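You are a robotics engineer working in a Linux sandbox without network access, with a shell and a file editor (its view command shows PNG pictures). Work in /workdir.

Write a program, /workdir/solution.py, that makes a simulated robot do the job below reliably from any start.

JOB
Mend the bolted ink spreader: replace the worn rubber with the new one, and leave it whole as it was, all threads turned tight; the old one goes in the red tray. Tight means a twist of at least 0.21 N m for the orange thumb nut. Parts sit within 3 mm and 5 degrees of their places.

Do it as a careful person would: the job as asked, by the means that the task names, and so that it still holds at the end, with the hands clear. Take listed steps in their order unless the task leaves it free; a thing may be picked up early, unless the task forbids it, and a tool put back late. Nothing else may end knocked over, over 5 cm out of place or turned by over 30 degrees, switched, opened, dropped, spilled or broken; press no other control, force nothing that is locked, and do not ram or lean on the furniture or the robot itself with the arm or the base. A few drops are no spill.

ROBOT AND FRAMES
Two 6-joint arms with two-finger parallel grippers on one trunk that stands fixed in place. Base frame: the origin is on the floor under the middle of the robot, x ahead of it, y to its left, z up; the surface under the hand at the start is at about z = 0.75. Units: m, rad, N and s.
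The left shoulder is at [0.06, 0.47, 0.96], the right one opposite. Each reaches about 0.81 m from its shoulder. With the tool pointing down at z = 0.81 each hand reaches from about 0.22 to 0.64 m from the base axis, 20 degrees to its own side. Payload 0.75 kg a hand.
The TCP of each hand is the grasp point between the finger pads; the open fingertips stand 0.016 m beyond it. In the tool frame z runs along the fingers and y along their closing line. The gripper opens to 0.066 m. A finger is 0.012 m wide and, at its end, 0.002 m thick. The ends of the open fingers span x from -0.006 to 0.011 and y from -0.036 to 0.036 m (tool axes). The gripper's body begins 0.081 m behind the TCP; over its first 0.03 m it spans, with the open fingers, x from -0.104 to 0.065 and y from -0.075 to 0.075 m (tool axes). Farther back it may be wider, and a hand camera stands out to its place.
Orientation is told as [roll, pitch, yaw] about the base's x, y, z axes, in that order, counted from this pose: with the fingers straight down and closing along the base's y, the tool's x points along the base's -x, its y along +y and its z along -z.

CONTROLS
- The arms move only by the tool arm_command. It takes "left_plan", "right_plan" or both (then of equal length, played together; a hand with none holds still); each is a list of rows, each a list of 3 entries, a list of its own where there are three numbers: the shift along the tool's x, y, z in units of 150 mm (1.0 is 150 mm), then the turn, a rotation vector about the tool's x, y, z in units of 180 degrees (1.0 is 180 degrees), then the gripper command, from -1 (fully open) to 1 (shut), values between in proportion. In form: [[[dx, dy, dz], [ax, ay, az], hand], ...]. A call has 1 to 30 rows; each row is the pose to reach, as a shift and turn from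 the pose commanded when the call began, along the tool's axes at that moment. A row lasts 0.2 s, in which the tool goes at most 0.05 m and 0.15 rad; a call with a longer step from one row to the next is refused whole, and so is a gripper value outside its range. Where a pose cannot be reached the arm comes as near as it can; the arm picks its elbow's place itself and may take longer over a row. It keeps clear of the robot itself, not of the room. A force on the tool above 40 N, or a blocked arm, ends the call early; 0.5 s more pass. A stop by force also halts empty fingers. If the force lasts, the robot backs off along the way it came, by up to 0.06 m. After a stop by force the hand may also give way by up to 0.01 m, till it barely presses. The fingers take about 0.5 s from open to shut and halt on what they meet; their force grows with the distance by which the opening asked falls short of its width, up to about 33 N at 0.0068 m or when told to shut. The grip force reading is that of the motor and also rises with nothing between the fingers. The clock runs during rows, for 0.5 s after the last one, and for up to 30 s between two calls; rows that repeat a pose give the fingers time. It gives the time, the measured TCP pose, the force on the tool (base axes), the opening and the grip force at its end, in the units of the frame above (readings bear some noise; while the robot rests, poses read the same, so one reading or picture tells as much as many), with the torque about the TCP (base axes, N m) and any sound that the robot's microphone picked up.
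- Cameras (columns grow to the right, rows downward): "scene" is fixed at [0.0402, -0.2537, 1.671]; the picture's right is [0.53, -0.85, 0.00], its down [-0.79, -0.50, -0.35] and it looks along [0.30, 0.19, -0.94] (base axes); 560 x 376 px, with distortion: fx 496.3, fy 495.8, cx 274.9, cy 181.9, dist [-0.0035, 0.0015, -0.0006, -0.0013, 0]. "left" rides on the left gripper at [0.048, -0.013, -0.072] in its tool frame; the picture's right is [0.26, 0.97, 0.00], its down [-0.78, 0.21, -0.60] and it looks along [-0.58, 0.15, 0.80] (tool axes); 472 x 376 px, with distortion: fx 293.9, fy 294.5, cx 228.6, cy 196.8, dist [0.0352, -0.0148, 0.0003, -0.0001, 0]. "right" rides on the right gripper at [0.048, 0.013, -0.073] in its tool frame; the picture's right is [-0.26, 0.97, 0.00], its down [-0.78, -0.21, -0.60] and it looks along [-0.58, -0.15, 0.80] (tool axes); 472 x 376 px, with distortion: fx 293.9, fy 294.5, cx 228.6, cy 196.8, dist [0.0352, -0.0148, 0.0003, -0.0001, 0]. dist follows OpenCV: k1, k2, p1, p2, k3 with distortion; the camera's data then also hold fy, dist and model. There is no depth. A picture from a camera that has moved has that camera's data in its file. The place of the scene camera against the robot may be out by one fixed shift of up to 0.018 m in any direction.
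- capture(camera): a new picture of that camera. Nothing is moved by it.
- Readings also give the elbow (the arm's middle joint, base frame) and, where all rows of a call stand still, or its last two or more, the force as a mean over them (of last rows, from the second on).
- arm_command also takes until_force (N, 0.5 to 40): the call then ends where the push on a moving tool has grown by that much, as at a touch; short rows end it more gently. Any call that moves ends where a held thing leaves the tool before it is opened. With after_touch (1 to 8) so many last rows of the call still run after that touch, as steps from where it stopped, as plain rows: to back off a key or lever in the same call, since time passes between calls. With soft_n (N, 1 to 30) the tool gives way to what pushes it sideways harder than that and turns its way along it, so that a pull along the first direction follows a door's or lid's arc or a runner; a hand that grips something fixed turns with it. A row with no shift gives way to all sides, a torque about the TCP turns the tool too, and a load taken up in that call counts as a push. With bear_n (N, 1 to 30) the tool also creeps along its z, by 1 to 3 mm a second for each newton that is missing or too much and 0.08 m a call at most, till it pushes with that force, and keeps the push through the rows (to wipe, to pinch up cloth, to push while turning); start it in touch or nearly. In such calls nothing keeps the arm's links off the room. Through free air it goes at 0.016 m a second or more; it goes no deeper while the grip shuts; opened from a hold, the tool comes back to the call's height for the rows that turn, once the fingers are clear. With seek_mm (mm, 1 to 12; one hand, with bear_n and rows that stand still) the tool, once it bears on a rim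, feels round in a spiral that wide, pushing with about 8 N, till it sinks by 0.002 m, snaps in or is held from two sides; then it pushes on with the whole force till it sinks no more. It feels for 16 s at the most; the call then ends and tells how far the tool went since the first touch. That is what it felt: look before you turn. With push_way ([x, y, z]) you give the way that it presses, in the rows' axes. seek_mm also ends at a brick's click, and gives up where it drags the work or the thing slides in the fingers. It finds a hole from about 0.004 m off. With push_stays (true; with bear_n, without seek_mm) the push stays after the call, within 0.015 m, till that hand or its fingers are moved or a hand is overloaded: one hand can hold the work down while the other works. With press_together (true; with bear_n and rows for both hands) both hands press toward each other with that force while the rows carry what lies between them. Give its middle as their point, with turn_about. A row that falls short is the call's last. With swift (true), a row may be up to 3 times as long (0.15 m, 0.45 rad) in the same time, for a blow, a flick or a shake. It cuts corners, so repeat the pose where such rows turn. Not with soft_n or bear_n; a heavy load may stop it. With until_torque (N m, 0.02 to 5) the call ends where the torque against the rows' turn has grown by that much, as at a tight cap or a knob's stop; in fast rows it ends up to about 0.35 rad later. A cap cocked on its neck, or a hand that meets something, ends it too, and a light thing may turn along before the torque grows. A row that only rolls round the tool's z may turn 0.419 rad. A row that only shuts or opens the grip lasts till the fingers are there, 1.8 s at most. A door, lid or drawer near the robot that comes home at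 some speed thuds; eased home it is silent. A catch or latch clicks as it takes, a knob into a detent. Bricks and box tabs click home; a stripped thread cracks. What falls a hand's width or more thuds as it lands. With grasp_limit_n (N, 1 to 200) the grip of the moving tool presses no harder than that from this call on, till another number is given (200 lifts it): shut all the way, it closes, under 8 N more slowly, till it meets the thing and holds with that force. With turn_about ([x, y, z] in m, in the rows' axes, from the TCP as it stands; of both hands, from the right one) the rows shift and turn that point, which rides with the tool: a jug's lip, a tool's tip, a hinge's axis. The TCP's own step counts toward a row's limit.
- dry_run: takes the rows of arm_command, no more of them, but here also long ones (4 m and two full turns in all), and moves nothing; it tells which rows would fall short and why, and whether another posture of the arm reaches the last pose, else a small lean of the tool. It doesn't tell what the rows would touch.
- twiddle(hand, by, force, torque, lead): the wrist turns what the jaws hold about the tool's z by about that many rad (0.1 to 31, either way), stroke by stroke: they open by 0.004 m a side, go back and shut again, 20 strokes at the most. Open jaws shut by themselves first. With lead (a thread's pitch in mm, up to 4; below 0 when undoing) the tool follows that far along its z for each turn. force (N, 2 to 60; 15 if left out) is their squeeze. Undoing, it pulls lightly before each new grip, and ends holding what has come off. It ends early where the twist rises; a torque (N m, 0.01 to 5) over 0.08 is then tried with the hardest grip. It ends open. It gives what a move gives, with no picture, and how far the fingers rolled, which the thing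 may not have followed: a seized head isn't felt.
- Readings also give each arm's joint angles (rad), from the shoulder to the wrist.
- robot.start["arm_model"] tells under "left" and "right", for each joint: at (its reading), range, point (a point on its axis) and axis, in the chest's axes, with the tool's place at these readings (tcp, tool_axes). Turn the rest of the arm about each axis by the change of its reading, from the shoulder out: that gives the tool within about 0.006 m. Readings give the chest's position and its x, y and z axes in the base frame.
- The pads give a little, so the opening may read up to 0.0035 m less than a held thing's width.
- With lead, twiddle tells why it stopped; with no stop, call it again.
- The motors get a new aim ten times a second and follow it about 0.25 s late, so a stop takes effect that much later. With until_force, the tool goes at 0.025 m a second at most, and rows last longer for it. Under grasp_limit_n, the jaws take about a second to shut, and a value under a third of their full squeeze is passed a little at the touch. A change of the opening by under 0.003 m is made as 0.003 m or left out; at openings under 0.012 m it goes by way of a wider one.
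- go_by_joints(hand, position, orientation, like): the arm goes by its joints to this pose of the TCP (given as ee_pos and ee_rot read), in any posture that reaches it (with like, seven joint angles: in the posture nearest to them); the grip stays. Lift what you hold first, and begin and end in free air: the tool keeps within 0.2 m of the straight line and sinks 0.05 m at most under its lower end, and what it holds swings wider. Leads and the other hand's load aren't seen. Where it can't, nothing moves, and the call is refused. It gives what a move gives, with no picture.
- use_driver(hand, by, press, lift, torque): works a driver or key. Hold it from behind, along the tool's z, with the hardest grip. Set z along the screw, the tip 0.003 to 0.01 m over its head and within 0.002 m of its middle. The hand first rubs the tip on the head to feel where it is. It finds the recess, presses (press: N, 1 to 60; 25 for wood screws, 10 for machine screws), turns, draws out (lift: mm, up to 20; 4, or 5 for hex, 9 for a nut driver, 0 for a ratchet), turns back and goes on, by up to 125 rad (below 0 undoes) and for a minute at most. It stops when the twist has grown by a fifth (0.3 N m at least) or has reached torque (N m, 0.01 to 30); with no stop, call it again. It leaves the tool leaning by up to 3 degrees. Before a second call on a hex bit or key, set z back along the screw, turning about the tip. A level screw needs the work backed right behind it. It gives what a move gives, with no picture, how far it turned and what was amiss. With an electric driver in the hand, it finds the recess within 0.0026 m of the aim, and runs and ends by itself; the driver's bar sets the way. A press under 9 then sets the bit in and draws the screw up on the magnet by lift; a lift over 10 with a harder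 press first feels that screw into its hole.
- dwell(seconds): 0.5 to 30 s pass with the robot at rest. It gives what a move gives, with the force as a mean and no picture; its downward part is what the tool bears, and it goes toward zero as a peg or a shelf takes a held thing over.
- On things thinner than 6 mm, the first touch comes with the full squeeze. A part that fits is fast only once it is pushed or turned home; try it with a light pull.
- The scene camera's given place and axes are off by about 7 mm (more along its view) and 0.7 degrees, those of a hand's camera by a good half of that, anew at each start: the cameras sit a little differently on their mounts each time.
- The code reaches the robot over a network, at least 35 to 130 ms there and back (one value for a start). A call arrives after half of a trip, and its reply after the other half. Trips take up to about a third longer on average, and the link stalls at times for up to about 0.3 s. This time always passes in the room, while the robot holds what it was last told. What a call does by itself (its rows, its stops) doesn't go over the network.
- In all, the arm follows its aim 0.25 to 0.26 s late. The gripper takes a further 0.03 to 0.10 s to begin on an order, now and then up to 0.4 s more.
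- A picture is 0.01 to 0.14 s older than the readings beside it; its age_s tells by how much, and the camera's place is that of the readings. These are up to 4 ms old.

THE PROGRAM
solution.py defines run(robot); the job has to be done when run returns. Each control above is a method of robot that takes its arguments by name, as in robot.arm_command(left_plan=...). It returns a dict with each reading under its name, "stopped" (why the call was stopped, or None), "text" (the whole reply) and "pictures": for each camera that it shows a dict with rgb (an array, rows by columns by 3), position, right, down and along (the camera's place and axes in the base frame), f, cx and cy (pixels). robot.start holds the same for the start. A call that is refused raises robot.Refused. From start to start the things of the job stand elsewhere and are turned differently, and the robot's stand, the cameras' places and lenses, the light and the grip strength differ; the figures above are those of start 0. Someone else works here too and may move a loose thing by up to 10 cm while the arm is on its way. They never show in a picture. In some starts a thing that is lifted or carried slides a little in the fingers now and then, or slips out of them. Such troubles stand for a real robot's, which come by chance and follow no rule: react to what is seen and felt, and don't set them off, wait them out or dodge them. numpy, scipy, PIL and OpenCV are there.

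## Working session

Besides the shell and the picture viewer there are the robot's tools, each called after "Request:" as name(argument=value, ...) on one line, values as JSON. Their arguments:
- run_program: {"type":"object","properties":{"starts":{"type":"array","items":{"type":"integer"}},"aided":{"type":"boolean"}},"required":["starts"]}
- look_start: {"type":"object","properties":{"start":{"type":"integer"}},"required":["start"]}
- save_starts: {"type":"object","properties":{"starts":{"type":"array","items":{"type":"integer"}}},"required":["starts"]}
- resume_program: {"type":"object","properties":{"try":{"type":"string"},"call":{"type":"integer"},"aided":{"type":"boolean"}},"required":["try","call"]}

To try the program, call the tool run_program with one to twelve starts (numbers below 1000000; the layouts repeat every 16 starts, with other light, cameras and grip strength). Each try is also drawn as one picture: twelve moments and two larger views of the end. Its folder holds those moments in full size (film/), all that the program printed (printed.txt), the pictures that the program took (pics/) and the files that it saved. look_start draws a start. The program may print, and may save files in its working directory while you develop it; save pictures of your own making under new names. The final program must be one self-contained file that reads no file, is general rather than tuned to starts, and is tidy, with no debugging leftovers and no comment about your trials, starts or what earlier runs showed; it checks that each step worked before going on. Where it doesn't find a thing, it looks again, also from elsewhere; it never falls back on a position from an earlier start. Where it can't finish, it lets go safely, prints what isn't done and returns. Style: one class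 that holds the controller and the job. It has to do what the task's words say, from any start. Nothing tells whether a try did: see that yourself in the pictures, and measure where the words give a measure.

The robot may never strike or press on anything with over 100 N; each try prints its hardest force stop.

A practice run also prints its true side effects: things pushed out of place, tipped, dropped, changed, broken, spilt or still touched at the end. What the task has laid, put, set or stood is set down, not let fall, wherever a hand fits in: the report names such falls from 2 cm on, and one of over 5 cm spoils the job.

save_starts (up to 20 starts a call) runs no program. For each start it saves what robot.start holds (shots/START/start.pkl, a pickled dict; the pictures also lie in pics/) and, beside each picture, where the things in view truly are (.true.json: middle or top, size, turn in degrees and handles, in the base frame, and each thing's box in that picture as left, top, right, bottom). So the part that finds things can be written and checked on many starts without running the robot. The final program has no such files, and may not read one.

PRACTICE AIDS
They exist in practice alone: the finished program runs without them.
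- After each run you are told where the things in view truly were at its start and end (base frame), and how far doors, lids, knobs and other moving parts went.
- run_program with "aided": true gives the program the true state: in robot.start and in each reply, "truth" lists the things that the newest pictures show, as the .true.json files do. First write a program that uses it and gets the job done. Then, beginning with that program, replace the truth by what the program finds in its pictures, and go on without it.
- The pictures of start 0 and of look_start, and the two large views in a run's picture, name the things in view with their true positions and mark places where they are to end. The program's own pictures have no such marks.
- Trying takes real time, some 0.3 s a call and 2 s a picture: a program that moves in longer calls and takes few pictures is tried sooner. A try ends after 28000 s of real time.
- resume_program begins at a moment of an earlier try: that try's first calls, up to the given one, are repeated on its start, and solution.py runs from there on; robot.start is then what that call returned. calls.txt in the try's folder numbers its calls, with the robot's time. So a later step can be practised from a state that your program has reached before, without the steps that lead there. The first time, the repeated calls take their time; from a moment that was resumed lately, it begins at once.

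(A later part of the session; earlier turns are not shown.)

```bash
cd /workdir/dev; cat c4_job.py
```

```text
    # ------------------------------------------------------------ the nut

    def nut_pose(self, arm, underside):
        """The tool round the nut on the stud, with the wrist rolled as it is."""
        height = self.spreader.frame[2, 3] + underside + self.nut.tips + 0.016
        return hand_pose(*self.nut.frame[:2, 3], height, heading(self.tool(arm)) + np.pi)

    def see_nut(self, arm):
        """Look at the nut on the stud from close above; returns the height of its underside."""
        self.open_to(arm, self.nut.opening)
        self.travel(arm, shift(z=0.025) @ self.nut_pose(arm, NUT_HOME))
        self.nut.sure = False
        if not (self.sight(self.nut, self.look(arm), NEAR) and self.lies_at(self.nut, self.nut_seat)):
            raise Trouble("the thumb nut is not seen on the stud")
        return self.nut.frame[2, 3] - self.spreader.frame[2, 3]

    def grip_nut(self, arm, underside, wrist, force):
        """Wind the open hand back round the nut and grip it."""
        self.nut.sure = False
        self.open_to(arm, 0.04)
        self.roll(arm, wrist - self.wrist(arm))
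        target = self.nut_pose(arm, underside)
        if length(gap(self.tool(arm), target)[:3]) > 6 * MM:
            self.move(arm, target, 7 * MM)
        self.settle(arm, target, 1.0 * MM, 1.5 * MM, tries=4)
        self.shut(arm, force)
        if not self.holds(arm, self.nut):
            raise Trouble("the thumb nut is not between the fingers")

    def nut_comes_off(self, arm):
        """Lift the gripped nut a little; if the spreader comes up with it, put it down again."""
        start, spreader = self.tool(arm), self.spreader.frame
        self.nut.frame = start @ inverse(hand_pose(0, 0, self.nut.tips + 0.016, np.pi / 2))
        self.take(arm, self.nut)
        self.draw_off(arm)
        seen = self.sight(self.spreader, self.check_hold(arm), NEAR)
        free = not seen or seen.frame[2, 3] - spreader[2, 3] < 3 * MM
        self.spreader.frame = spreader
        if not free:
            self.creep(arm, start, start[:3, 3] - self.tool(arm)[:3, 3])
            self.open_to(arm, 0.04)
        return free

    def unscrew(self, arm):
        """Turn the nut off the stud; ends holding it."""
        underside = max(NUT_HOME, self.see_nut(arm) - 1.5 * MM)
        for stroke in range(12):
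            self.grip_nut(arm, min(underside, NUT_FREE), SWING, 15 if stroke else 200)
            self.roll(arm, -2 * SWING)
            underside += PITCH * SWING / np.pi
            if underside > NUT_FREE + 0.5 * PITCH and self.nut_comes_off(arm):
                return
        raise Trouble("the thumb nut does not come off")

    def run_down(self, arm):
        """Turn the nut down with a light grip till it is snug, slowly toward the end."""
        underside = self.see_nut(arm)
        for stroke in range(10):
            self.grip_nut(arm, max(underside, NUT_HOME), -SWING, 15)
            if not stroke:
                self.move(arm, shift(z=-1.5 * MM) @ self.tool(arm))
            pace = 0.41 if underside > NUT_HOME + 2 * PITCH else 0.2
            if self.roll(arm, 2 * SWING, pace, until_torque=SNUG) or self.twist(arm) > SNUG:
                return
            underside -= PITCH * SWING / np.pi
        raise Trouble("the thumb nut does not take its thread")

    def tighten(self, arm):
        """Turn the snug nut on in small steps, with the full grip, till it reads tight."""
        if self.see_nut(arm) > NUT_HOME + 2.5 * MM:
            raise Trouble("the thumb nut binds before it is down")
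        self.grip_nut(arm, NUT_HOME, min(self.wrist(arm), 0.5), 200)
        twists = [0.0]
        for _ in range(28):
            self.roll(arm, 0.07 if twists[-1] < 0.75 * TIGHT else 0.035)
            twists.append(self.twist(arm))
            if np.mean(twists[-2:]) > TIGHT:
                return
        raise Trouble("the thumb nut does not get tight")

    def take_nut_off(self):
        if not self.working.held and self.lies_at(self.nut, self.nut_seat):
            self.spreader.shape, self.main.goal = spreader_shape(2), self.nut.rest
            self.unscrew(self.main)
        self.bring(self.nut, self.nut.rest)

    def put_nut_on(self):
        self.bring(self.nut, self.nut_seat)
        self.run_down(self.working)
        self.tighten(self.working)
        self.see_nut(self.working)

    # ------------------------------------------------------------ the handle

    def reseat(self, arm):
        """Slide the handle, which has ridden up on the jig's blocks, back till it drops between them."""
        frame, middle = self.spreader.frame, np.array([0.031, 0, 0.013])
        self.handle.frame = frame @ shift(0.056, 0, 0.025)
        ways = sorted(self.grips(self.handle, self.handle.frame), key=lambda way: way[0])
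        grips = [self.handle.frame @ grip for _, grip in ways]
        grip = next((grip for grip in grips if within_reach(arm, self.raised(arm, grip))), None)
        if grip is None:
            raise Trouble("the handle is out of reach")
        self.open_to(arm, self.handle.opening)
        self.travel(arm, grip)
        self.settle(arm, self.raised(arm, grip), 1 * MM, 3 * MM)
        self.move(arm, grip, 7 * MM)
        self.shut(arm, 10)
        off = (carry(frame, middle) - middle) * [1, 1, 0]
        back = shift(*middle - 1.5 * MM * unit(off)) @ spin(z=-heading(frame)) @ shift(*-middle - off)
        self.move(arm, back @ grip, 1.5 * MM)
        self.open_to(arm, self.handle.opening)
        self.rise(arm)

    def inspect(self, layers):
        """See that the spreader, with this many parts on it, sits in its jig."""
        arm, used, self.spreader.shape = self.main, [], spreader_shape(layers)
        for _ in range(4):
            target = self.viewpoint(arm, carry(self.spreader.frame, self.spreader.shape.marks), 0.085, used)
            if target is None:
                break
            used.append(target)
            self.travel(arm, target)
            if self.sight(self.spreader, self.look(arm), NEAR):
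                if np.all(np.abs(gap(shift(z=NUT_HOME), self.spreader.frame @ shift(z=NUT_HOME))) < SEATED):
                    self.spreader.frame = levelled(self.spreader.frame @ shift(z=NUT_HOME))
                    return
                if len(used) > 1:
                    self.reseat(arm)
        raise Trouble("the spreader is not seen sitting in its jig")

    def prepare_for(self, part):
        """Inspect the spreader before a part goes on, unless that part lies astray on it and hides it."""
        layers = (self.new, self.bar, self.nut).index(part)
        self.spreader.shape = spreader_shape(layers)
        if length(part.frame[:2, 3]) > 0.08:
            self.inspect(layers)

    # ------------------------------------------------------------ the whole

    def set_out(self):
        """Where the parts are, where they are to go, and where they rest meanwhile, in front of the jig."""
        side = 1 if self.main.side == "left" else -1
        bench = SimpleNamespace(name="bench", shape=None, frame=np.eye(4), sure=True)
        self.nut.rest = make_goal(bench, turns_of(shift(-0.1, 0.075 * side), 8), (20, 20, 6, 200, 200, 500))
        self.bar.rest = make_goal(bench, turns_of(shift(-0.1, -0.025 * side), 2), (15, 15, 6, 100, 150, 200))
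        self.bar_on_edge.rest = self.bar.rest
        self.worn.rest = self.new.rest = make_goal(self.bar, turns_of(shift(z=0.01), 2), np.zeros(6))
        self.in_tray = make_goal(self.tray, turns_of(shift(z=0.004) @ spin(z=np.pi / 2), 2), (33, 22, 6, 70, 120, 500))
        self.rubber_seat = make_goal(self.spreader, [shift(-0.011, 0, 0.025)], (2.5, 2.5, 2.5, 30, 60, 35), 2.5)
        self.bar_seat = make_goal(self.spreader, turns_of(shift(z=0.034), 2), (2.5, 2.5, 2.5, 30, 80, 35))
        self.nut_seat = make_goal(self.spreader, turns_of(shift(z=NUT_FREE), 8), (3, 3, 8, 100, 100, 500))
        self.worn.frame, self.bar.frame = self.rubber_seat.places[0], self.bar_seat.places[0]
        self.nut.frame = shift(z=NUT_HOME)
        self.worn.sure = self.bar.sure = self.nut.sure = True

    def steps(self):
        return [("look over the bench", self.survey),
                ("find the spreader", self.find_bearings),
                ("take the thumb nut off", self.take_nut_off),
                ("check the spreader", lambda: self.inspect(2)),
                ("take the clamp bar off", lambda: self.bring_bar(self.bar.rest)),
                ("check the spreader", lambda: self.inspect(1)),
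                ("lay the worn rubber in the red tray", lambda: self.bring(self.worn, self.in_tray)),
                ("put the new rubber on", lambda: self.bring(self.new, self.rubber_seat)),
                ("put the clamp bar on", lambda: self.bring_bar(self.bar_seat)),
                ("screw the thumb nut on tight", self.put_nut_on),
                ("check the whole spreader", lambda: self.inspect(3))]

    def persist(self, step):
        """Do a step, beginning it anew after each mishap; returns whether it got done."""
        for attempt in range(12):
            try:
                if attempt and self.working:
                    self.recover(self.working)
                step()
                return True
            except (Trouble, self.robot.Refused) as error:
                self.note(error)
        return False

    def note(self, error):
        print("Mishap:", error)

    def stand_back(self):
        """Set down what is still held and take the hand away."""
        arm = self.working
        if arm is None:
            return
        if arm.held:
            self.set_down(arm)
        self.open_to(arm, max(0.04, self.width(arm)))
        self.park(arm)

    def mend(self):
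        steps = self.steps()
        while steps and self.persist(steps[0][1]):
            steps.pop(0)
        self.persist(self.stand_back)
        if steps:
            print("Not done:", "; ".join(words for words, _ in steps))
        else:
            print("The spreader is mended and the worn rubber lies in the red tray.")
```

```bash
cd /workdir/dev; cat c1_arm.py; cat z_run.py
```

```text
# ---------------------------------------------------------------- the job

CLEAR = 0.068                                                 # height that passes over everything at the jig
CLOSE = np.array([6 * MM, 6 * MM, 5 * MM, 0.02, 0.02, 0.05])  # doubts about a thing's pose
NEAR = np.array([0.012, 0.012, 0.012, 0.12, 0.1, 0.12])
LOOSE = np.array([0.015, 0.015, 0.02, 0.25, 0.3, 0.12])
LEVEL = np.array([1, 1, 4 * MM, 0.02, 0.02, 1])
UPRIGHT = np.array([1, 1, 1, 1, 0.02, 1])
IN_JIG = np.array([5 * MM, 5 * MM, 2 * MM, 0.012, 0.012, 0.04])
SEATED = np.array([3.5 * MM, 3.5 * MM, 3 * MM, 0.045, 0.09, 0.045])
BENCH_FRONT = -0.17
BENCH_SPOTS = [(0.0, 0.0), (0.0, 0.25), (0.0, -0.25), (0.0, 0.45), (0.0, -0.45)]
SWING = 2.75                                                  # the wrist's roll to either side in a stroke
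PITCH = 1 * MM
SNUG, TIGHT = 0.1, 0.4                                        # torque readings, N m; they include the wrist's friction


class Trouble(Exception):
    """A step did not work."""


class SpreaderRepair:
    """Arm control, perception and the job. Poses are in the spreader's frame: x away from the robot, z up."""

    def __init__(self, robot):
        self.robot = robot
        self.readings = dict(robot.start)
        self.arms = {side: make_arm(robot.start, side) for side in ("left", "right")}
        self.main = self.working = None
        self.spreader = make_thing("spreader", spreader_shape(3), solids=JIG_SOLIDS + OFF_BENCH)
        self.handle = make_thing("handle", None, (40, 140, 16), 6, 52)
        self.tray = make_thing("red tray", tray_shape(), solids=TRAY_SOLIDS)
        self.nut = make_thing("thumb nut", nut_shape(), (27, 27, 16), 3, 44, (3, 6, 8, 100, 100, 400))
        self.bar = make_thing("clamp bar", slab_shape(24, 10, [0], STEEL, np.pi), (24, 140, 10), opening=40)
        self.bar_on_edge = make_thing("clamp bar", slab_shape(10, 24, [], STEEL, np.pi), (10, 140, 24), 17.5, 24,
                                      (2, 4, 2, 25, 20, 30))
        self.worn, self.new = (make_thing(name, slab_shape(46, 9, [11], tint, 2 * np.pi), (46, 140, 9), opening=62)
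                               for name, tint in (("worn rubber", OCHRE), ("new rubber", GREEN)))
        self.tray.most_doubt, self.bar_on_edge.most_doubt, self.bar_on_edge.well_seen = LEVEL, UPRIGHT, 0.9

    # ------------------------------------------------------------ readings

    def call(self, control, **arguments):
        reply = getattr(self.robot, control)(**arguments)
        self.readings.update(reply)
        return reply

    def reading(self, arm, name):
        return np.array(self.readings[f"{arm.side}_{name}"], float)

    def width(self, arm):
        return float(self.reading(arm, "grip_width"))

    def read_pose(self, arm):
        axes = Rotation.from_euler("xyz", self.reading(arm, "ee_rot")).as_matrix()
        return pose(axes @ DOWNWARD[:3, :3], self.reading(arm, "ee_pos"))

    def joints(self, arm):
        """The joint readings, sharpened by the pose reading."""
        joints = self.reading(arm, "joint angles")[arm.used]
        frame, jacobian = forward(arm, joints)
        weights = 1 / np.repeat([0.2 * MM, 0.6 * MM], 3)
        matrix = np.vstack([jacobian * weights[:, None], np.eye(6) / (0.6 * MM)])
        error = np.r_[base_gap(frame, self.read_pose(arm)) * weights, np.zeros(6)]
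        return joints + np.linalg.lstsq(matrix, error, rcond=None)[0]

    def tool(self, arm):
        return true_forward(arm, self.joints(arm))[0]

    def twist(self, arm):
        """The torque against tightening."""
        return float(self.reading(arm, "torque")[2])

    def wrist(self, arm):
        """The wrist's roll about the tool's z."""
        return arm.handed * self.joints(arm)[5]

    # ------------------------------------------------------------ motion

    def command(self, arm, steps, **options):
        """Play steps (shift and turn along the tool's axes) from the pose last commanded."""
        rows = [[(step[:3] / 0.15).tolist(), (step[3:] / np.pi).tolist(), arm.grip] for step in steps]
        stopped = self.call("arm_command", **{f"{arm.side}_plan": rows}, **options)["stopped"]
        if stopped and "until_torque" not in options:
            raise Trouble(f"the {arm.side} arm was stopped: {stopped}")
        return stopped

    def path_to(self, arm, target, stride):
        """Joint readings along a straight line to the target, the wrist turning the way that it can."""
        joints, start = self.joints(arm), self.tool(arm)
        end = solve_joints(arm, target, joints)
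        if end is None:
            raise Trouble(f"a place is out of the {arm.side} arm's reach")
        roll = arm.handed * (wrapped(end[5]) - joints[5])
        way = base_gap(start, target @ spin(z=-roll))
        count = int(max(1, np.ceil(length(way[:3]) / stride), np.ceil((length(way[3:]) + abs(roll)) / 0.12)))
        path = []
        for part in np.arange(1, count + 1) / count:
            between = pose(turn(part * way[3:]) @ start[:3, :3], start[:3, 3] + part * way[:3]) @ spin(z=part * roll)
            joints = solve_joints(arm, between, joints)
            if joints is None:
                raise Trouble(f"a path leaves the {arm.side} arm's reach")
            path.append(joints)
        return path

    def follow(self, arm, path):
        """Lead the joints through a path, each a dead band ahead of where it is to be, then ease off."""
        last = self.joints(arm)
        origin, aims = forward(arm, last)[0], []
        reach = length((forward(arm, path[-1])[0][:3, 3] - arm.points[1])[:2])
        slack = (RAMP_SLACK if len(path) > 2 else STEP_SLACK) + reach * REACH_SLACK
        for joints in path:
            aims.append(joints + slack * np.clip((joints - last) * len(path) / (1.5 * MM), -1, 1))
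            last = joints
        aims += [aims[-1], aims[-1], path[-1]]
        self.command(arm, [gap(origin, forward(arm, aim)[0]) for aim in aims])

    def move(self, arm, target, stride=0.03):
        for _ in range(5):
            path = self.path_to(arm, target, stride)
            self.follow(arm, path[:24])
            if len(path) <= 24:
                return

    def settle(self, arm, target, aside=0.6 * MM, height=1.2 * MM, tries=6):
        """Inch onto a target, leaving small errors to the light joints; gives up if something is in the way."""
        scale, pressed = np.array([aside, aside, height, 0.012, 0.012, 0.007]), 0.0
        for attempt in range(tries):
            joints = self.joints(arm)
            frame, jacobian = true_forward(arm, joints)
            error = base_gap(frame, target) / scale
            pressed += error[2] * height
            if length(error[:2]) < 1 and np.abs(error[2:]).max() < 1 or attempt and pressed < -0.012:
                return
            matrix = np.vstack([jacobian / scale[:, None], np.diag([1, 2, 1, 0.5, 0.5, 0.3]) / 0.03])
            step = np.linalg.lstsq(matrix, np.r_[error, np.zeros(6)], rcond=None)[0]
            self.follow(arm, [joints + 0.8 * step * min(1.0, 0.03 / np.abs(step).max())])

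    def creep(self, arm, target, way):
        """Go along a way to the target in short steps that mend sideways errors; stops where it is blocked."""
        left = count = int(max(1, round(length(way) / (3.5 * MM))))
        halts, lagging = 4 * (way[2] < 0), False
        while left:
            joints = self.joints(arm)
            frame, jacobian = true_forward(arm, joints)
            step = 0.6 * base_gap(frame, shift(*-way * left / count) @ target)
            lagged, lagging = lagging, step[2] < -0.6 * 5.5 * MM
            if lagged and lagging:
                return
            if lagging:
                step[2] = -2 * MM
            elif halts and count - left < 3 and length(step[:2]) > 0.6 * 1.1 * MM:
                step[2], halts = max(step[2], 0), halts - 1
            else:
                step[:3], left = step[:3] + way / count, left - 1
            self.follow(arm, [joints + np.linalg.solve(jacobian, step)])

    def roll(self, arm, angle, pace=0.41, **options):
        """Turn the wrist alone."""
        count = max(1, int(np.ceil(abs(angle) / pace)))
        return self.command(arm, [np.r_[np.zeros(5), angle * (i + 1) / count] for i in range(count)], **options)

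    def open_to(self, arm, width):
        arm.held, arm.grip = None, float(np.clip(1 - 2 * width / 0.066, -1, 1))
        self.command(arm, [np.zeros(6)] * 3)

    def shut(self, arm, force=200):
        arm.grip = 1.0
        self.command(arm, [np.zeros(6)] * 3, grasp_limit_n=force)

    def raised(self, arm, target, height=CLEAR):
        """The target, lifted as far as needed for the fingertips and their load to be at this height."""
        points = np.array([(0, 0.033, 0.016), (0, -0.033, 0.016)])
        if arm.held:
            points = np.vstack([points, carry(arm.hold, arm.held.corners)])
        return shift(z=max(0.0, height - carry(target, points)[:, 2].min())) @ target

    def draw_off(self, arm):
        """If the held part is on the posts, draw it up off them.

        The hand bears a little away from the robot: a handle dragged up that way falls back into its jig.
        """
        x, y, z = (inverse(self.spreader.frame) @ self.tool(arm) @ arm.hold)[:3, 3]
        if abs(x + 5 * MM) < 0.012 and abs(y) < 8 * MM and z < STUD_TOP:
            way = self.spreader.frame[:3, 2] * (STUD_TOP + 2 * MM - z)
            self.creep(arm, shift(*way) @ shift(x=1 * MM) @ self.tool(arm), way)

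    def rise(self, arm):
        """Go straight up till the hand and its load clear the bench."""
        if arm.held:
            self.draw_off(arm)
        target = self.raised(arm, self.tool(arm))
        for _ in range(3):
            if target[2, 3] - self.tool(arm)[2, 3] > 4 * MM:
                self.move(arm, shift(z=2 * MM) @ target, 8 * MM if arm.held else 0.015)

    def travel(self, arm, target):
        """Go over the top of things to above the target, the other arm out of the way."""
        if self.working is not arm:
            self.park(self.other(arm))
            self.working = arm
        self.rise(arm)
        self.move(arm, self.raised(arm, target))

    def other(self, arm):
        return self.arms["right" if arm.side == "left" else "left"]

    def park(self, arm):
        sign = 1 if arm.side == "left" else -1
        self.rise(arm)
        self.move(arm, arm.base @ hand_pose(0.3, 0.44 * sign, TABLE + 0.24, -0.5 * sign), 0.04)


def run(robot):
    SpreaderRepair(robot).mend()
```

```bash
cd /workdir/dev; cat c2_look.py; cat p5_things.py
```

```text
    # ------------------------------------------------------------ looking

    def view_of(self, arm, picture):
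        """A hand camera's picture, with the camera's true place and the fingers masked out."""
        view = make_view(picture)
        if arm.fingers is None or arm.fingers.match < 0.85 and not arm.held:
            given, shape = inverse(view.camera) @ self.read_pose(arm), finger_shape(self.width(arm))
            guesses = search(view, shape, [shift(z=depth * MM) @ given for depth in (-6, 0, 6)], 40, 5)
            fit = max((refine(view, shape, guess, given, firm(4 * MM, 0.005)) for guess in guesses),
                      key=lambda found: found.match)
            if arm.fingers is None or fit.match > arm.fingers.match:
                arm.fingers, arm.mount = fit, inverse(fit.place)
        view.joints, view.camera, arm.view = self.joints(arm), self.tool(arm) @ arm.mount, view
        for body in finger_bodies(self.width(arm)):
            cover(view, carry(inverse(arm.mount), body))
        return view

    def look(self, arm):
        """Take a picture; what the hand holds is measured in it and then masked out."""
        view = self.view_of(arm, self.call("capture", camera=arm.side)["pictures"][arm.side])
        if arm.held:
            shape = arm.held.shape
            if arm.held is self.worn or arm.held is self.new:
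                shape = squeezed(shape, self.width(arm) + 0.6 * MM)
            view.held = fit_near(view, shape, self.tool(arm) @ arm.hold, arm.held.sway)
            if view.held:
                arm.hold = arm.mount @ view.held.place
            cover(view, carry(inverse(arm.mount) @ arm.hold, arm.held.corners))
        return view

    def sight(self, thing, view, doubt, around=None):
        """Find a thing in a view: where it was, or else anywhere round a spot."""
        fits, most = [], thing.most_doubt
        if thing is self.tray:
            view = silhouettes(view, RED)
        if thing.frame is not None:
            fits.append(fit_near(view, thing.shape, thing.frame, np.minimum(doubt, most))
                        or doubt[0] > CLOSE[0] and fit_near(view, thing.shape, thing.frame, CLOSE))
        if around is not None and not any(fit and fit.match > 0.85 for fit in fits):
            heights = (0.0,) if thing is self.spreader or thing is self.tray else (0.008, 0.035)
            fits += [fit_wide(view, thing.shape, shift(*around, height), np.minimum(LOOSE, most)) for height in heights]
        fit = best_of(fit for fit in fits if fit and self.may_lie_at(thing, fit.frame))
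        if fit:
            thing.frame, thing.sure = levelled(fit.frame) if thing is self.tray else fit.frame, True
        return fit

    def may_lie_at(self, thing, frame):
        """Whether a place is on the bench, and not among the leaflet's drawings behind the jig."""
        x, y, z = frame[:3, 3]
        drawn = thing is not self.spreader and x > 0.11 and abs(y + 0.03) < 0.2
        return -0.04 < z < 0.07 and x > BENCH_FRONT + thing.shape.radius / 2 and not drawn

    def best_view(self, arm, marks, choices, used):
        """Of (cost, pose) choices, a reachable one that shows the marks and differs from those used."""
        here = self.tool(arm)

        def cost(choice):
            price, target = choice
            seen = in_open_view(arm.view, project(arm.view, carry(inverse(target @ arm.mount), marks))).mean()
            alike = sum(np.exp(-length(gap(other, target) / ([0.08] * 3 + [0.9] * 3)) ** 2) for other in used)
            return (price - 6 * seen + 4 * alike + 100 * leaflet_overlap(target)
                    + 0.1 * length(gap(here, target)[3:]))

        return next((target for _, target in sorted(choices, key=cost)
                     if leaflet_overlap(target) < 0.01 and over_bench(arm, target) and within_reach(arm, target)), None)

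    def viewpoint(self, arm, marks, height, used):
        """A pose for the empty hand to look at these marks from."""
        choices = [(8 * (abs(back - 0.02) + rise),
                    shift(*marks.mean(0)) @ hand_pose(0, 0, height + rise, yaw) @ shift(x=back))
                   for yaw in np.arange(24) * np.pi / 12 for back in (0.0, 0.03, 0.07, 0.12, 0.16, 0.2)
                   for rise in (0.0, 0.03, 0.06)]
        return self.best_view(arm, marks, choices, used)

    def look_round(self, thing, spot, used):
        """Look for a thing round a spot, with the nearer hand that can; returns the share of it that is seen."""
        marks = np.r_[spot, 0.015] + patch((-80, 0, 80), (-80, 0, 80), 0) * MM
        for arm in sorted(self.arms.values(), key=lambda arm: shoulder_span(arm, marks[4])):
            target = self.viewpoint(arm, marks, 0.13, used)
            if target is not None:
                used.append(target)
                self.travel(arm, target)
                fit = self.sight(thing, self.look(arm), LOOSE, spot)
                return fit.share if fit else 0.0
        return 0.0

    def seek(self, thing):
        """Look for a thing where it was, then round about, then all over the bench; a glimpse gets a second look."""
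        spots = BENCH_SPOTS + [(-0.1, y) for y in (0.0, 0.15, -0.15, 0.3, -0.3)]
        if thing.frame is not None:
            steps = [(0, 0), (0, 0), (0, 0.11), (0, -0.11), (-0.09, 0), (0.09, 0)]
            spots = [thing.frame[:2, 3] + step for step in steps] + spots
        used = []
        for spot in spots:
            share = self.look_round(thing, spot, used)
            if 0 < share < thing.well_seen:
                share = self.look_round(thing, thing.frame[:2, 3], used)
            thing.sure = share >= thing.well_seen
            if thing.sure:
                break
        return thing.sure

    def locate(self, thing):
        if not (thing.sure or self.seek(thing)):
            raise Trouble(f"the {thing.name} is nowhere to be seen")

    def survey(self):
        """Rough places of the spreader, the tray and the new rubber, from the first pictures."""
        pictures = self.robot.start["pictures"]
        views = [self.view_of(arm, pictures[side]) for side, arm in self.arms.items()] + [make_view(pictures["scene"])]
        views[2].camera = inverse(BENCH) @ views[2].camera
        reds = [silhouettes(view, RED) for view in views]
        for thing, height, sources in ((self.spreader, 0.0, views), (self.tray, 0.0, reds), (self.new, 0.012, views)):
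            fits = (fit_wide(view, thing.shape, shift(x + 0.05, y, height), LOOSE)
                    for x, y in BENCH_SPOTS[:3] for view in sources)
            good = (fit.frame for fit in fits if fit and fit.match > 0.82 and fit.share > thing.well_seen)
            thing.frame = next(good, None)
        self.spreader.sure = self.spreader.frame is not None

    def take_bearings(self, arm):
        """Look at the spreader from several sides and fit the arm's model to what is seen."""
        used, sightings = [], []
        for _ in range(7):
            target = self.viewpoint(arm, carry(self.spreader.frame, self.spreader.shape.marks), 0.085, used)
            if target is None:
                break
            used.append(target)
            self.travel(arm, target)
            fit = self.sight(self.spreader, self.look(arm), LOOSE, self.spreader.frame[:2, 3])
            if fit and fit.match > 0.75:
                sightings.append(fit)
                before = arm.base
                misfit = calibrate(arm, sightings)
                self.spreader.frame, used = np.eye(4), [arm.base @ inverse(before) @ target for target in used]
                if len(sightings) >= 3 and misfit < 6:
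                    return
                if misfit >= 6:
                    sightings.pop(0)
        self.spreader.sure = False
        raise Trouble(f"the {arm.side} hand gets no good view of the spreader")

    def find_bearings(self):
        """Make the spreader the origin for both arms; the one nearer to it does most of the work."""
        self.locate(self.spreader)
        origin = inverse(levelled(self.spreader.frame))
        for thing in (self.spreader, self.tray, self.new):
            if thing.frame is not None:
                thing.frame = origin @ (levelled(thing.frame) if thing is self.tray else thing.frame)
        for arm in self.arms.values():
            arm.base = origin @ arm.base
        self.main, helper = sorted(self.arms.values(), key=lambda arm: shoulder_span(arm, np.zeros(3)))
        self.take_bearings(helper)
        self.take_bearings(self.main)
        self.set_out()


def finger_shape(width):
    """The edges of both fingertips in the tool's frame."""
    edges = []
    for side in (1, -1):
        y = width / 2 / MM
        edges += [line((8.85, side * y, 16), (-1, side * y, 16), 1.2),
                  line((-1, side * y, 16), (-17.3, side * (y + 4.5), -29), 3.0),
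                  line((8.85, side * (y + 2), 16), (13.6, side * (y + 12.3), -8), 1.9)]
    return shape_of(edges)


def finger_bodies(width):
    """Points on the outside of each finger, in the tool's frame."""
    y = width / 2 / MM
    return [np.array([(x, side * (y + out), 16 - up) for up in (0, 10, 24, 45, 70)
                      for x in (-1 - 0.37 * up, 8.85 + 0.22 * up) for out in (0.08 * up, 2 + 0.45 * up)]) * MM
            for side in (1, -1)]


GREEN, OCHRE, ORANGE, RED = (125, 45, 0.18, 1), (36, 26, 0.18, 1), (20, 16, 0.3, 1), (3, 13, 0.28, 1)
STEEL = (0, 180, 0, 0.35)
PINS = (-48, 48)
STUD_TOP = 54.5 * MM
NUT_HOME, NUT_FREE = 44 * MM, 49.3 * MM  # the nut's underside when screwed down, and when it only stands on the stud


def slab_shape(width, height, holes_at, tint, headings):
    """The bar or a rubber: 140 mm along y, with three holes at each x of `holes_at`."""
    half = width / 2
    return shape_of([rim(-half, half, -70, 70, height)]
                    + [ring(x, y, height, 3.75, weight=2) for x in holes_at for y in (0,) + PINS],
                    [(-half, half, -70, 70, 0, height)],
                    spots=patch(np.linspace(4 - half, half - 4, 4), (-62, -36, -24, -12, 12, 24, 36, 62), height),
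                    marks=patch((-half, 0, half), (-70, -35, 0, 35, 70), height),
                    tint=tint, top=height, headings=headings)


def squeezed(rubber, width):
    """A rubber's shape as a grip narrows it."""
    return SimpleNamespace(**{**vars(rubber), "edges": rubber.edges * np.r_[width / 0.046, np.ones(6)]})


def nut_shape():
    return shape_of([ring(0, 0, z, 13.45, 48, lobe=0.6) for z in (4, 16)] + [ring(0, 0, 16, 3.3, weight=2)],
                    [(-x, x, -y, y, 0, 15.9) for x, y in ((12.2, 4), (4, 12.2), (9.4, 9.4))],
                    spots=patch((-8, -5, 5, 8), (-7, -2, 2, 7), 16), marks=patch((-20, 0, 20), (-20, 0, 20), 16),
                    tint=ORANGE, top=16, headings=np.pi / 4)


def tray_shape():
    return shape_of([line((-81, y, 28), (81, y, 28), 4) for y in (-60, 60)]
                    + [line((x, -46, 28), (x, 46, 28), 4) for x in (-95, 95)],
                    spots=np.vstack([patch(np.linspace(-80, 80, 13), (-54, 54), 28),
                                     patch((-89, 89), np.linspace(-42, 42, 7), 28)]),
                    marks=np.vstack([patch((-80, -40, 0, 40, 80), (-60, 60), 28), patch((-95, 95), (-45, 0, 45), 28)]),
                    tint=RED, top=28, headings=np.pi, plain=True)


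def spreader_shape(layers):
    """The handle with this many of rubber, bar and nut on it; the origin is on the table under the stud."""
    top = (25, 34, 44, 44)[layers]
    edges = [line((-14 if layers == 0 else 12, y, 25), (35, y, 25), 2) for y in (-70, 70)]
    edges += [ring(0, y, 46.3, 1.6, 10) for y in PINS]
    edges += [ring(0, 0, 54.4, 1.9, 10) if layers < 3 else ring(0, 0, 60, 3.3, weight=2)]
    edges += [rim(-34, 12, -70, 70, 34) if layers == 1 else line((-34, -70, 34), (-34, 70, 34)) if layers
              else line((-13.8, -70, 25), (-13.8, 70, 25))]
    if layers > 1:
        edges += [rim(-12, 12, -70, 70, 44)] + [ring(0, y, 44, 3.8) for y in PINS]
        edges += [line((-34, y, 34), (-12, y, 34), 2) for y in (-70, 70)]
    boxes = [(37, 75, -69, 69, 25, 40), (-34, 12, -70, 70, 25, 34), (-12, 12, -70, 70, 34, 44),
             (-14, 14, -14, 14, 44, 59.9)]
    posts = [(0, y, 2.95, top + 1, 43) for y in PINS if layers < 2] + [(0, 0, 2.95, top + 1, 52)] * (layers < 3)
    marks = [patch((-4, 4), (-4, 4), 54), patch((-4, 4), (-4, 4), top), patch((-4, 4), PINS, 46),
             patch((-4, 4), PINS, top), patch((-12, 12, 30), (-70, 70), top)]
    spots = [patch((46, 56, 66), np.linspace(-60, 60, 8), 41), patch((25,), np.linspace(-60, 60, 8), 25)]
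    return shape_of(edges, boxes[:layers + 1], posts, np.vstack(spots), np.vstack(marks), OCHRE, top, np.pi)


JIG_SOLIDS = ([(-50, 90, -100, 100, 0, 12), (-22, 84, -78, 78, 0, 24), (36, 76, -70, 70, 0, 41), (-8, 8, -8, 8, 0, 58)]
              + [(-8, 8, y - 8, y + 8, 0, 50) for y in PINS])
OFF_BENCH = [(-400, -156, -700, 700, -50, 90)]  # beyond the bench's front edge, where the robot's body may be
TRAY_SOLIDS = [(-95, 95, y, y + 10, 0, 29) for y in (-62, 52)] + [(x, x + 10, -60, 60, 0, 29) for x in (-97, 87)]


def make_thing(name, shape, size=(0, 0, 0), tips=1.5, opening=66, sway=(3, 8, 8, 250, 60, 50), solids=None):
    """A thing of the job: its size, the fingertips' height and opening at it, and how far it may sway in them."""
    half = np.array(size) / 2
    solids = np.array(solids or [(-half[0], half[0], -half[1], half[1], 0, size[2])]) * MM
    return SimpleNamespace(name=name, shape=shape, frame=None, sure=False, width=size[0] * MM, tips=tips * MM,
                           opening=opening * MM, sway=np.array(sway) * MM, solids=solids, failed=[], rest=None,
                           most_doubt=np.inf, well_seen=0.48,
                           corners=np.vstack([patch(half[0] * np.array([-1, 1]), half[1] * np.array([-1, 1]), z)
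                                              for z in (0, size[2])]) * MM)


def finger_sweep(part):
    """Points in the room that the fingers pass through as they close on a part, in the tool's frame."""
    return np.array([(x, side * y, 16 - up) for side in (1, -1) for up in (0, 8, 16, 24, 32)
                     for x in np.linspace(-1 - 0.37 * up, 8.85 + 0.22 * up, 4)
                     for y in np.linspace(part.width / 2 / MM, part.opening / 2 / MM + 3.5 + 0.45 * up, 4)]) * MM


def intrusion(points, thing):
    """How deep the deepest of the points lies in a thing; depth under its top counts threefold."""
    local = carry(inverse(thing.frame), points)[:, None]
    depths = np.minimum(local - thing.solids[:, 0::2], thing.solids[:, 1::2] - local) * [1, 1, 3]
    return max(0.0, depths.min(2).max())


def make_goal(base, places, leeway, limit=np.inf):
    """Places on a base where a part may end, the leeway (mm and mrad) and the dearest grip allowed."""
    return SimpleNamespace(base=base, places=places, leeway=np.array(leeway) * MM, limit=limit)


def turns_of(place, count):
    """The places in which a part of this symmetry lies alike."""
    return [place @ spin(z=2 * np.pi * i / count) for i in range(count)]
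```

```bash
cd /workdir/dev; cat p4_kin.py; cat d0_log.py; cat e20.py; echo ------; cat e25.py; echo -----; cat e27.py; cat ed.py
```

```text
# ---------------------------------------------------------------- arm model

TABLE = 0.75
DOWNWARD = pose(np.diag([-1.0, 1.0, -1.0]))                 # the tool at roll, pitch and yaw zero
BENCH = shift(0.36, 0, TABLE)                               # the middle of the bench in front of the robot
RAMP_SLACK = np.array([3.0, 4.0, 6.5, 2.5, 3.5, 2.5]) * MM  # half the dead band of each joint in a ramp, rad
STEP_SLACK = np.array([2.0, 3.0, 3.0, 1.5, 0.5, 1.5]) * MM  # the same in a single short step
REACH_SLACK = np.array([0, 21.0, 0, 0, 0, 0]) * MM          # its growth with each metre of reach


def make_arm(start, side):
    """Kinematics and state of one arm."""
    model = start["arm_model"][side]
    used = [i for i, axis in enumerate(model["axis"]) if length(axis) > 0.5]
    chest = pose(Rotation.from_matrix(np.array(start["chest axes"]).T).as_matrix(), start["chest position"])
    return SimpleNamespace(
        side=side, used=used,
        at=np.array(model["at"])[used],
        limits=np.array(model["range"])[used],
        axes=unit(np.array(model["axis"])[used] @ chest[:3, :3].T),
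        points=carry(chest, np.array(model["point"])[used]),
        rest=chest @ pose(Rotation.from_matrix(np.array(model["tool_axes"]).T).as_matrix(), model["tcp"]),
        handed=np.sign(np.dot(model["axis"][used[-1]], model["tool_axes"][2])),
        base=inverse(BENCH), offsets=np.zeros(6), grip=-1.0, fingers=None, mount=None, view=None,
        held=None, hold=None, goal=None, misses=0)


def forward(arm, joints, base=np.eye(4)):
    """The tool's pose at these joint angles, and its Jacobian."""
    frame, axes, points = base, [], []
    for axis, point, angle in zip(arm.axes, arm.points, joints - arm.at):
        axes.append(frame[:3, :3] @ axis)
        points.append(frame[:3, :3] @ point + frame[:3, 3])
        rotation = turn(axis * angle)
        frame = frame @ pose(rotation, point - rotation @ point)
    frame = frame @ arm.rest
    return frame, np.vstack([np.cross(axes, frame[:3, 3] - np.array(points)).T, np.array(axes).T])


def true_forward(arm, joints):
    """As forward, in the spreader's frame and with the offsets of the joints' readings allowed for."""
    return forward(arm, joints + arm.offsets, arm.base)


def base_gap(start, end):
    """Shift and turn from one pose to another, along the room's axes."""
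    return np.r_[end[:3, 3] - start[:3, 3], turn_vector(end[:3, :3] @ start[:3, :3].T)]


def solve_joints(arm, target, joints):
    """Joint readings near the given ones that put the tool at the target; None if there are none."""
    joints = joints.copy()
    for _ in range(40):
        frame, jacobian = true_forward(arm, joints)
        error = base_gap(frame, target)
        if length(error) < 2e-5:
            return joints
        step = np.linalg.solve(jacobian.T @ jacobian + 1e-5 * np.eye(6), jacobian.T @ error)
        joints += step * min(1.0, 0.4 / np.abs(step).max())
        joints[2] = max(joints[2], arm.limits[2, 0])
    return None


def wrapped(angle):
    return (angle + np.pi) % (2 * np.pi) - np.pi


def hand_pose(x, y, z, yaw):
    """The tool pointing straight down."""
    return shift(x, y, z) @ spin(z=yaw) @ DOWNWARD


def levelled(frame, height=0.0):
    return shift(*frame[:2, 3], height) @ spin(z=heading(frame))


def shoulder_span(arm, point):
    """How far a point lies from the arm's shoulder."""
    return length(point - carry(arm.base, arm.points[1]))


def within_reach(arm, target):
    """Whether a pose of the tool is reached with some room to spare in every joint."""
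    if shoulder_span(arm, carry(target, (0, 0, -0.2))) > 0.61:
        return False
    joints = solve_joints(arm, target, np.array([0.6, 0.4, 1.6, 0.0, 1.2, 0.0]))
    if joints is None:
        return False
    joints[5] = wrapped(joints[5])
    spare = np.minimum(joints - arm.limits[:, 0], arm.limits[:, 1] - joints)
    return bool(np.all(spare > [0.1, 0.06, 0.45, 0.1, 0.1, 0.15]))


def over_bench(arm, target):
    """Whether a pose is over the middle of the bench, and not cramped against the robot."""
    x, y, _ = carry(inverse(arm.base), target[:3, 3])
    return abs(target[1, 3]) < 0.42 and abs(y) < 0.48 and x > 0.23 and length((x, y) - arm.points[1, :2]) > 0.23


def leaflet_overlap(target):
    """How far the hand would reach into the room kept for the leaflet that leans behind the jig."""
    body = [(-104, 0, -81), (65, 0, -81), (0, 75, -81), (0, -75, -81), (-70, 55, -81), (-70, -55, -81),
            (50, 55, -81), (50, -55, -81), (0, 40, 16), (0, -40, 16)]
    x, y, z = carry(target, np.array(body) * MM).T
    return max(0.0, np.minimum(x - 0.095 - 0.36 * z, 0.24 - np.abs(y + 0.03)).max())


def calibrate(arm, sightings):
    """Fit joint offsets, camera mount and base to sightings of the spreader; returns the worst misfit."""
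    first = true_forward(arm, sightings[0].joints)[0] @ arm.mount @ sightings[0].place
    play = np.linalg.inv(firm(0.3 * MM, 0.002))
    roots = [np.linalg.cholesky(np.linalg.inv(np.linalg.inv(fit.firmness) + play)).T for fit in sightings]
    finger_root = np.linalg.cholesky(arm.fingers.firmness).T
    table = arm.base[2, 3] + TABLE

    def misfit(guess):
        mount, thing = inverse(nudged(arm.fingers.place, guess[6:12])), nudged(first, guess[12:])
        parts = [root @ gap(fit.place, inverse(forward(arm, fit.joints + guess[:6], arm.base)[0] @ mount) @ thing)
                 for fit, root in zip(sightings, roots)]
        return np.concatenate(parts + [guess[:6] / [0.02, 0.02, 0.02, 0.05, 0.05, 0.05], finger_root @ guess[6:12],
                                       thing[2, :2] / 0.002, [(thing[2, 3] - table) / (4 * MM)]])

    result = least_squares(misfit, np.r_[arm.offsets, np.zeros(12)], x_scale=0.01, loss="soft_l1", f_scale=2.0)
    thing = nudged(first, result.x[12:])
    arm.offsets, arm.mount = result.x[:6], inverse(nudged(arm.fingers.place, result.x[6:12]))
    arm.base = inverse(levelled(thing, thing[2, 3])) @ arm.base
    return np.abs(result.fun).max()


import pickle, base64, zlib, traceback, time
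np.set_printoptions(precision=2, suppress=True, linewidth=170)
_fit_near = fit_near
FITS = []
def fit_near(view, shape, frame, doubt):
    f = _fit_near(view, shape, frame, doubt)
    if len(FITS) < 4000: FITS.append((getattr(view, 'n', 0), shape, frame, doubt, f and (f.frame, f.match, f.share, f.tint)))
    return f
class Dev(SpreaderRepair):
    def __init__(self, robot, state=None):
        self.log = []; self.out = open('dev.txt', 'w'); self.n = 0
        super().__init__(robot)
        if state is not None:
            self.__dict__.update(pickle.loads(zlib.decompress(base64.b64decode(state))))
            self.robot = robot; self.readings.update(robot.start)
    def say(self, *a):
        print('[%d %.0fs]' % (self.n, self.readings['clock']), *a, file=self.out, flush=True)
    def note(self, e):
        self.say('TROUBLE', e); print(self.n, str(e)[:150])
    def call(self, control, **k):
        r = super().call(control, **k); self.n += 1
        rr = {a: b for a, b in r.items() if a != 'pictures'}
        if control == 'capture':
            rr['picture'] = {**r['pictures'][k['camera']]}; rr['picture']['rgb'] = np.array(rr['picture']['rgb'], np.uint8)
        self.log.append((self.n, control, k, rr))
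        extra = ' / '.join(l for l in r['text'].split('\n') if l and not l.startswith(('left_', 'right_', 'chest', 'clock')))
        if r.get('stopped') or control not in ('arm_command', 'capture') or any(x in k for x in ('bear_n', 'until_torque')) or 'sound' in extra.lower() or 'heard' in extra.lower():
            self.say(control, {a: b for a, b in k.items() if 'plan' not in a}, 'STOP:', r.get('stopped'), '|', extra)
        return r
    def view_of(self, arm, picture):
        v = super().view_of(arm, picture); v.n = self.n
        if self.log:
            self.log[-1][3]['state'] = dict(camera=v.camera, joints=v.joints, mount=arm.mount, offsets=arm.offsets, width=self.width(arm), covered=np.packbits(v.covered), side=arm.side, base=arm.base)
        return v
    def look(self, arm):
        v = super().look(arm)
        if arm.held:
            self.log[-1][3]['state']['covered2'] = np.packbits(v.covered)
            f = v.held
            self.say('  held', arm.held.name, f and '%.2f %.2f' % (f.match, f.share), arm.hold[:3, 3] * 1000, 'up', arm.hold[:3, 2] * 57.3, self.versus(arm.held.name, self.tool(arm) @ arm.hold))
        return v
    NAMES = {'spreader': ('spreader handle', (31, 0, 33.3)), 'red tray': ('red tray', (0, 0, 14)), 'thumb nut': ('orange thumb nut', (0, 0, 8)), 'clamp bar': ('clamp bar', (0, 0, 5)), 'worn rubber': ('worn rubber', (0, 0, 4.5)), 'new rubber': ('new rubber', (0, 0, 4.5))}
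    def versus(self, name, frame):
        T = {t['name']: t for t in self.readings.get('truth') or [] if 'centre' in t}
        if 'spreader jig' in T: self.S0 = np.array(T['spreader jig']['centre']) - (.02, 0, .012)
        n, c = self.NAMES[name]
        if n not in T or not hasattr(self, 'S0'): return ''
        return 'err %s tilt %s' % ((carry(frame, np.array(c) * MM) - (np.array(T[n]['centre']) - self.S0)) * 1000, T[n]['tilt'])
    def sight(self, thing, view, doubt, around=None):
        f = super().sight(thing, view, doubt, around)
        self.say('  sight', thing.name, *(['%.2f %.2f %.2f' % (f.match, f.share, f.tint), f.frame[:3, 3] * 1000, np.degrees(turn_vector(f.frame[:3, :3])), self.versus(thing.name, f.frame)] if f else ['NONE']))
        return f
    def show(self, arm, tag, target=None):
        T = self.tool(arm)
        e = base_gap(target, T) * 1000 if target is not None else T[:3, 3] * 1000
        self.say(tag, arm.side[0], e, 'q6 %.2f' % self.wrist(arm), 'F', self.reading(arm, 'contact_force'), 'M', self.reading(arm, 'torque'), 'w %.1f' % (self.width(arm) * 1000), self.reading(arm, 'grip_force'))
    def move(self, arm, target, stride=.03):
        super().move(arm, target, stride); self.show(arm, 'move %s' % (target[:3, 3] * 1000).round(), target)
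    def settle(self, arm, target, *a, **k):
        n = self.n; super().settle(arm, target, *a, **k); self.show(arm, 'settle x%d' % (self.n - n), target)
    def creep(self, arm, target, *a, **k):
        self.trace = []; r = super().creep(arm, target, *a, **k)
        self.say('   trace', ' '.join('(%.1f %.1f %.1f)' % tuple(((t - target)[:3, 3] * 1000)) for t in self.trace)); self.trace = None
        self.show(arm, 'creep %s %s' % ((target[:3, 3] * 1000).round(), r), target); return r
    def follow(self, arm, path):
        super().follow(arm, path)
        if getattr(self, 'trace', None) is not None: self.trace.append(self.tool(arm))
    def roll(self, arm, angle, *a, **k):
        r = super().roll(arm, angle, *a, **k); self.show(arm, 'roll %.2f %s' % (angle, r)); return r
    def shut(self, arm, force=200):
        super().shut(arm, force); self.show(arm, 'shut')
    def persist(self, step):
        r = super().persist(step); self.k = getattr(self, 'k', 0) + 1
        self.mark('s%02d' % self.k); self.save(); return r
    def steps(self):
        return super().steps()[getattr(self, 'k', 0):]
    def plan(self, part, goal):
        r = super().plan(part, goal)
        self.say('PLAN', part.name, '->', goal.base.name, r and (r[0].side, r[1][:3, 3] * 1000, r[1][:3, 2], r[1][:3, 0]))
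        return r
    def take_bearings(self, arm):
        super().take_bearings(arm); self.say('BEARINGS', arm.side, 'offsets', arm.offsets * 1000, 'fingers %.2f' % arm.fingers.match, 'S', inverse(arm.base)[:3, 3] * 1000, '%.1f' % np.degrees(heading(arm.base)))
    def mark(self, name):
        d = {a: b for a, b in self.__dict__.items() if a not in ('log', 'out', 'robot')}
        d['readings'] = {a: b for a, b in self.readings.items() if a not in ('pictures', 'truth', 'text')}
        views = {s: a.view for s, a in self.arms.items()}
        for a in self.arms.values(): a.view = a.view and SimpleNamespace(**{k: getattr(a.view, k) for k in ('focal', 'middle', 'dist', 'size', 'covered')})
        open('state_%s_%d.txt' % (name, self.n), 'wb').write(base64.b64encode(zlib.compress(pickle.dumps(d))))
        for s, a in self.arms.items(): a.view = views[s]
        self.say('MARK', name)
    def save(self):
        pickle.dump(self.log, open('log.pkl', 'wb')); pickle.dump(FITS, open('fits.pkl', 'wb'))
def run(robot):
    x = Dev(robot, STATE); t = time.time()
    try: experiment(x)
    except Exception: x.say(traceback.format_exc()); print(traceback.format_exc()[-400:])
    finally: x.save(); print('calls', x.n, 'clock', x.readings['clock'], 'real %.0f' % (time.time() - t))
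def experiment(x):
    x.mend()
------
def experiment(x):
    fresh = SpreaderRepair(x.robot)
    for name in ('spreader', 'tray', 'nut', 'bar', 'worn', 'new', 'handle'):
        getattr(x, name).solids = getattr(fresh, name).solids
    part = x.nut if x.k == 9 else x.bar
    x.working = x.arms['right']; part.sure = False
    if part is x.nut: part.frame = shift(.03, .06, .01); x.spreader.shape = spreader_shape(2)
    x.recover(x.working)
    x.mend()
-----
def experiment(x):
    arm = x.arms['right']
    def tell(tag):
        r = x.call('capture', camera='right')
        T = {t['name']: t for t in r['truth']}
        print(tag, 'tool', x.read_pose(arm)[:3, 3] * 1e3, 'w %.1f' % (x.width(arm) * 1e3), x.reading(arm, 'contact_force'), [(np.array(T[n]['centre']) * 1e3, T[n]['tilt']) for n in ('orange thumb nut', 'clamp bar') if n in T])
    tell('before')
    arm.grip = 1.0
    x.open_to(arm, 0.04); tell('open')
    x.roll(arm, -SWING - x.wrist(arm)); tell('back')
import glob
def sub(path, old, new):
    s=open(path).read(); assert s.count(old)==1,(path,old,s.count(old)); open(path,'w').write(s.replace(old,new))
def subany(old,new):
    ps=[p for p in glob.glob('/workdir/dev/[pc][0-9]_*.py') if old in open(p).read()]; assert len(ps)==1,(old,ps); sub(ps[0],old,new)
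```

```bash
cd /workdir/dev; cat t48.py; cat t49.py; cat t51.py; ls -t ../runs | head -12
```

```text
import sys,pickle,glob
from core import *
np.set_printoptions(precision=1, suppress=True, linewidth=200)
def rp(r,s):
    return pose(Rotation.from_euler('xyz',r[s+'_ee_rot']).as_matrix()@DOWNWARD[:3,:3],r[s+'_ee_pos'])
def track(run):
    log=pickle.load(open(f'/workdir/runs/{run}/log.pkl','rb'))
    start=pickle.load(open(sorted(glob.glob('/workdir/shots/*/start.pkl'))[0],'rb'))
    arms={s:make_arm(start,s) for s in('left','right')}
    for a in arms.values(): a.base=np.eye(4)
    cmd={}; out=[]; prev=None
    for n,c,k,r in log:
        if c=='arm_command':
            s='left' if 'left_plan' in k else 'right'; a=arms[s]; rows=k[s+'_plan']
            if s not in cmd: cmd[s]=None
            last=np.r_[np.array(rows[-1][0])*.15,np.array(rows[-1][1])*np.pi]
            m=rp(r,s)
            if cmd[s] is None: cmd[s]=nudged(rp(prev,s),last) if prev else m
            else: cmd[s]=nudged(cmd[s],last)
            if r['stopped'] or 'bear_n' in k: cmd[s]=m
            q=np.array(r[s+'_joint angles'])[a.used]
            f,J=forward(a,q)
            e=base_gap(cmd[s],m); dq=np.linalg.solve(J,e)
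            out.append(dict(n=n,s=s,rows=len(rows),last=last,e=e,dq=dq,m=m,F=np.array(r[s+'_contact_force']),M=np.array(r[s+'_torque']),q=q,J=J,w=r[s+'_grip_width'],stop=bool(r['stopped']),t=r['clock'],k=k))
        if 'left_ee_pos' in r: prev=r
    return out
if __name__=='__main__':
    for o in track(sys.argv[1]):
        if int(sys.argv[2])<=o['n']<=int(sys.argv[3]):
            tau=o['J'].T@np.r_[o['F'],o['M']]
            print(o['n'],o['s'][0],'%2d'%o['rows'],'cmd dz %5.1f roll %4.1f'%(-o['last'][2]*1e3,o['last'][5]),'z %.1f'%(o['m'][2,3]*1e3-750),'m-c',o['e'][:3]*1e3,'dq',o['dq']*1e3,'tau',(tau*10).round(),'w%.0f'%(o['w']*1e3),'STOP'*o['stop'])
from t48 import *
import os
for f in sorted(glob.glob('/workdir/runs/0[123]*/log.pkl')):
    run=f.split('/')[-2]
    if int(run[:3])<16: continue
    try: T=track(run)
    except Exception as e: continue
    for s in ('left','right'):
        L=[o for o in T if o['s']==s]
        idx=[i for i,o in enumerate(L) if abs(o['last'][5])>5 and length(o['last'][:3])<1e-9 and not o['stop']]
        if len(idx)<4: continue
        # still calls (open / shut) next to the strokes, and strokes with open fingers
        still=[(L[i]['m'][2,3]-L[i-1]['m'][2,3])*1e3 for j in idx for i in (j-1,j+1) if i<len(L) and length(L[i]['last'])<1e-9]
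        rolls=[(L[i]['m'][2,3]-L[i-1]['m'][2,3])*1e3 for i in idx]
        q=L[idx[0]]['q']
        print(run[:3],run[9:],s[0],'q2 %.2f q3 %.2f q5 %.2f'%(q[1],q[2],q[4]),'still %.1f roll %.1f max %.1f'%(np.std(still),np.std(rolls),np.max(np.abs(rolls))),'F %.1f'%np.std([L[i]['F'][:2] for i in idx],0).max())
import glob,re
import numpy as np
for f in sorted(glob.glob('/workdir/runs/0[123]*/dev.txt')):
    run=f.split('/')[-2]
    if int(run[:3])<17: continue
    L=open(f).read().split('\n'); hold=None; spz=None; out=[]
    for i,l in enumerate(L):
        m=re.search(r'held (\S+ \S+) \S+ \S+ \[([^\]]*)\]',l)
        if m: hold=(m.group(1),[float(a) for a in m.group(2).split()])
        m=re.search(r'sight spreader \S+ (\S+) \S+ \[([^\]]*)\]',l)
        if m: spz=(float(m.group(1)),float(m.group(2).split()[2]))
        m=re.search(r'creep \[([^\]]*)\] \S+ (\w) \[([^\]]*)\]',l)
        if m and hold and hold[0]=='thumb nut' and float(m.group(1).split()[2])<72:
            e=[float(a) for a in m.group(3).split()]
            ok='TROUBLE' not in L[i+1]
            out.append('%s%.1f/%.1f(%.2f)'%('' if ok else 'X',47.8+e[2],47.8+e[2]+spz[1],spz[0]))
    if out: print(run[:3],run[9:],*out,end=' | ')
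039_start143
038_start135
037_start135
036_start143
035_start143
035_start135
034_start143
034_start135
034_start142
034_start141
034_start139
034_start137
```

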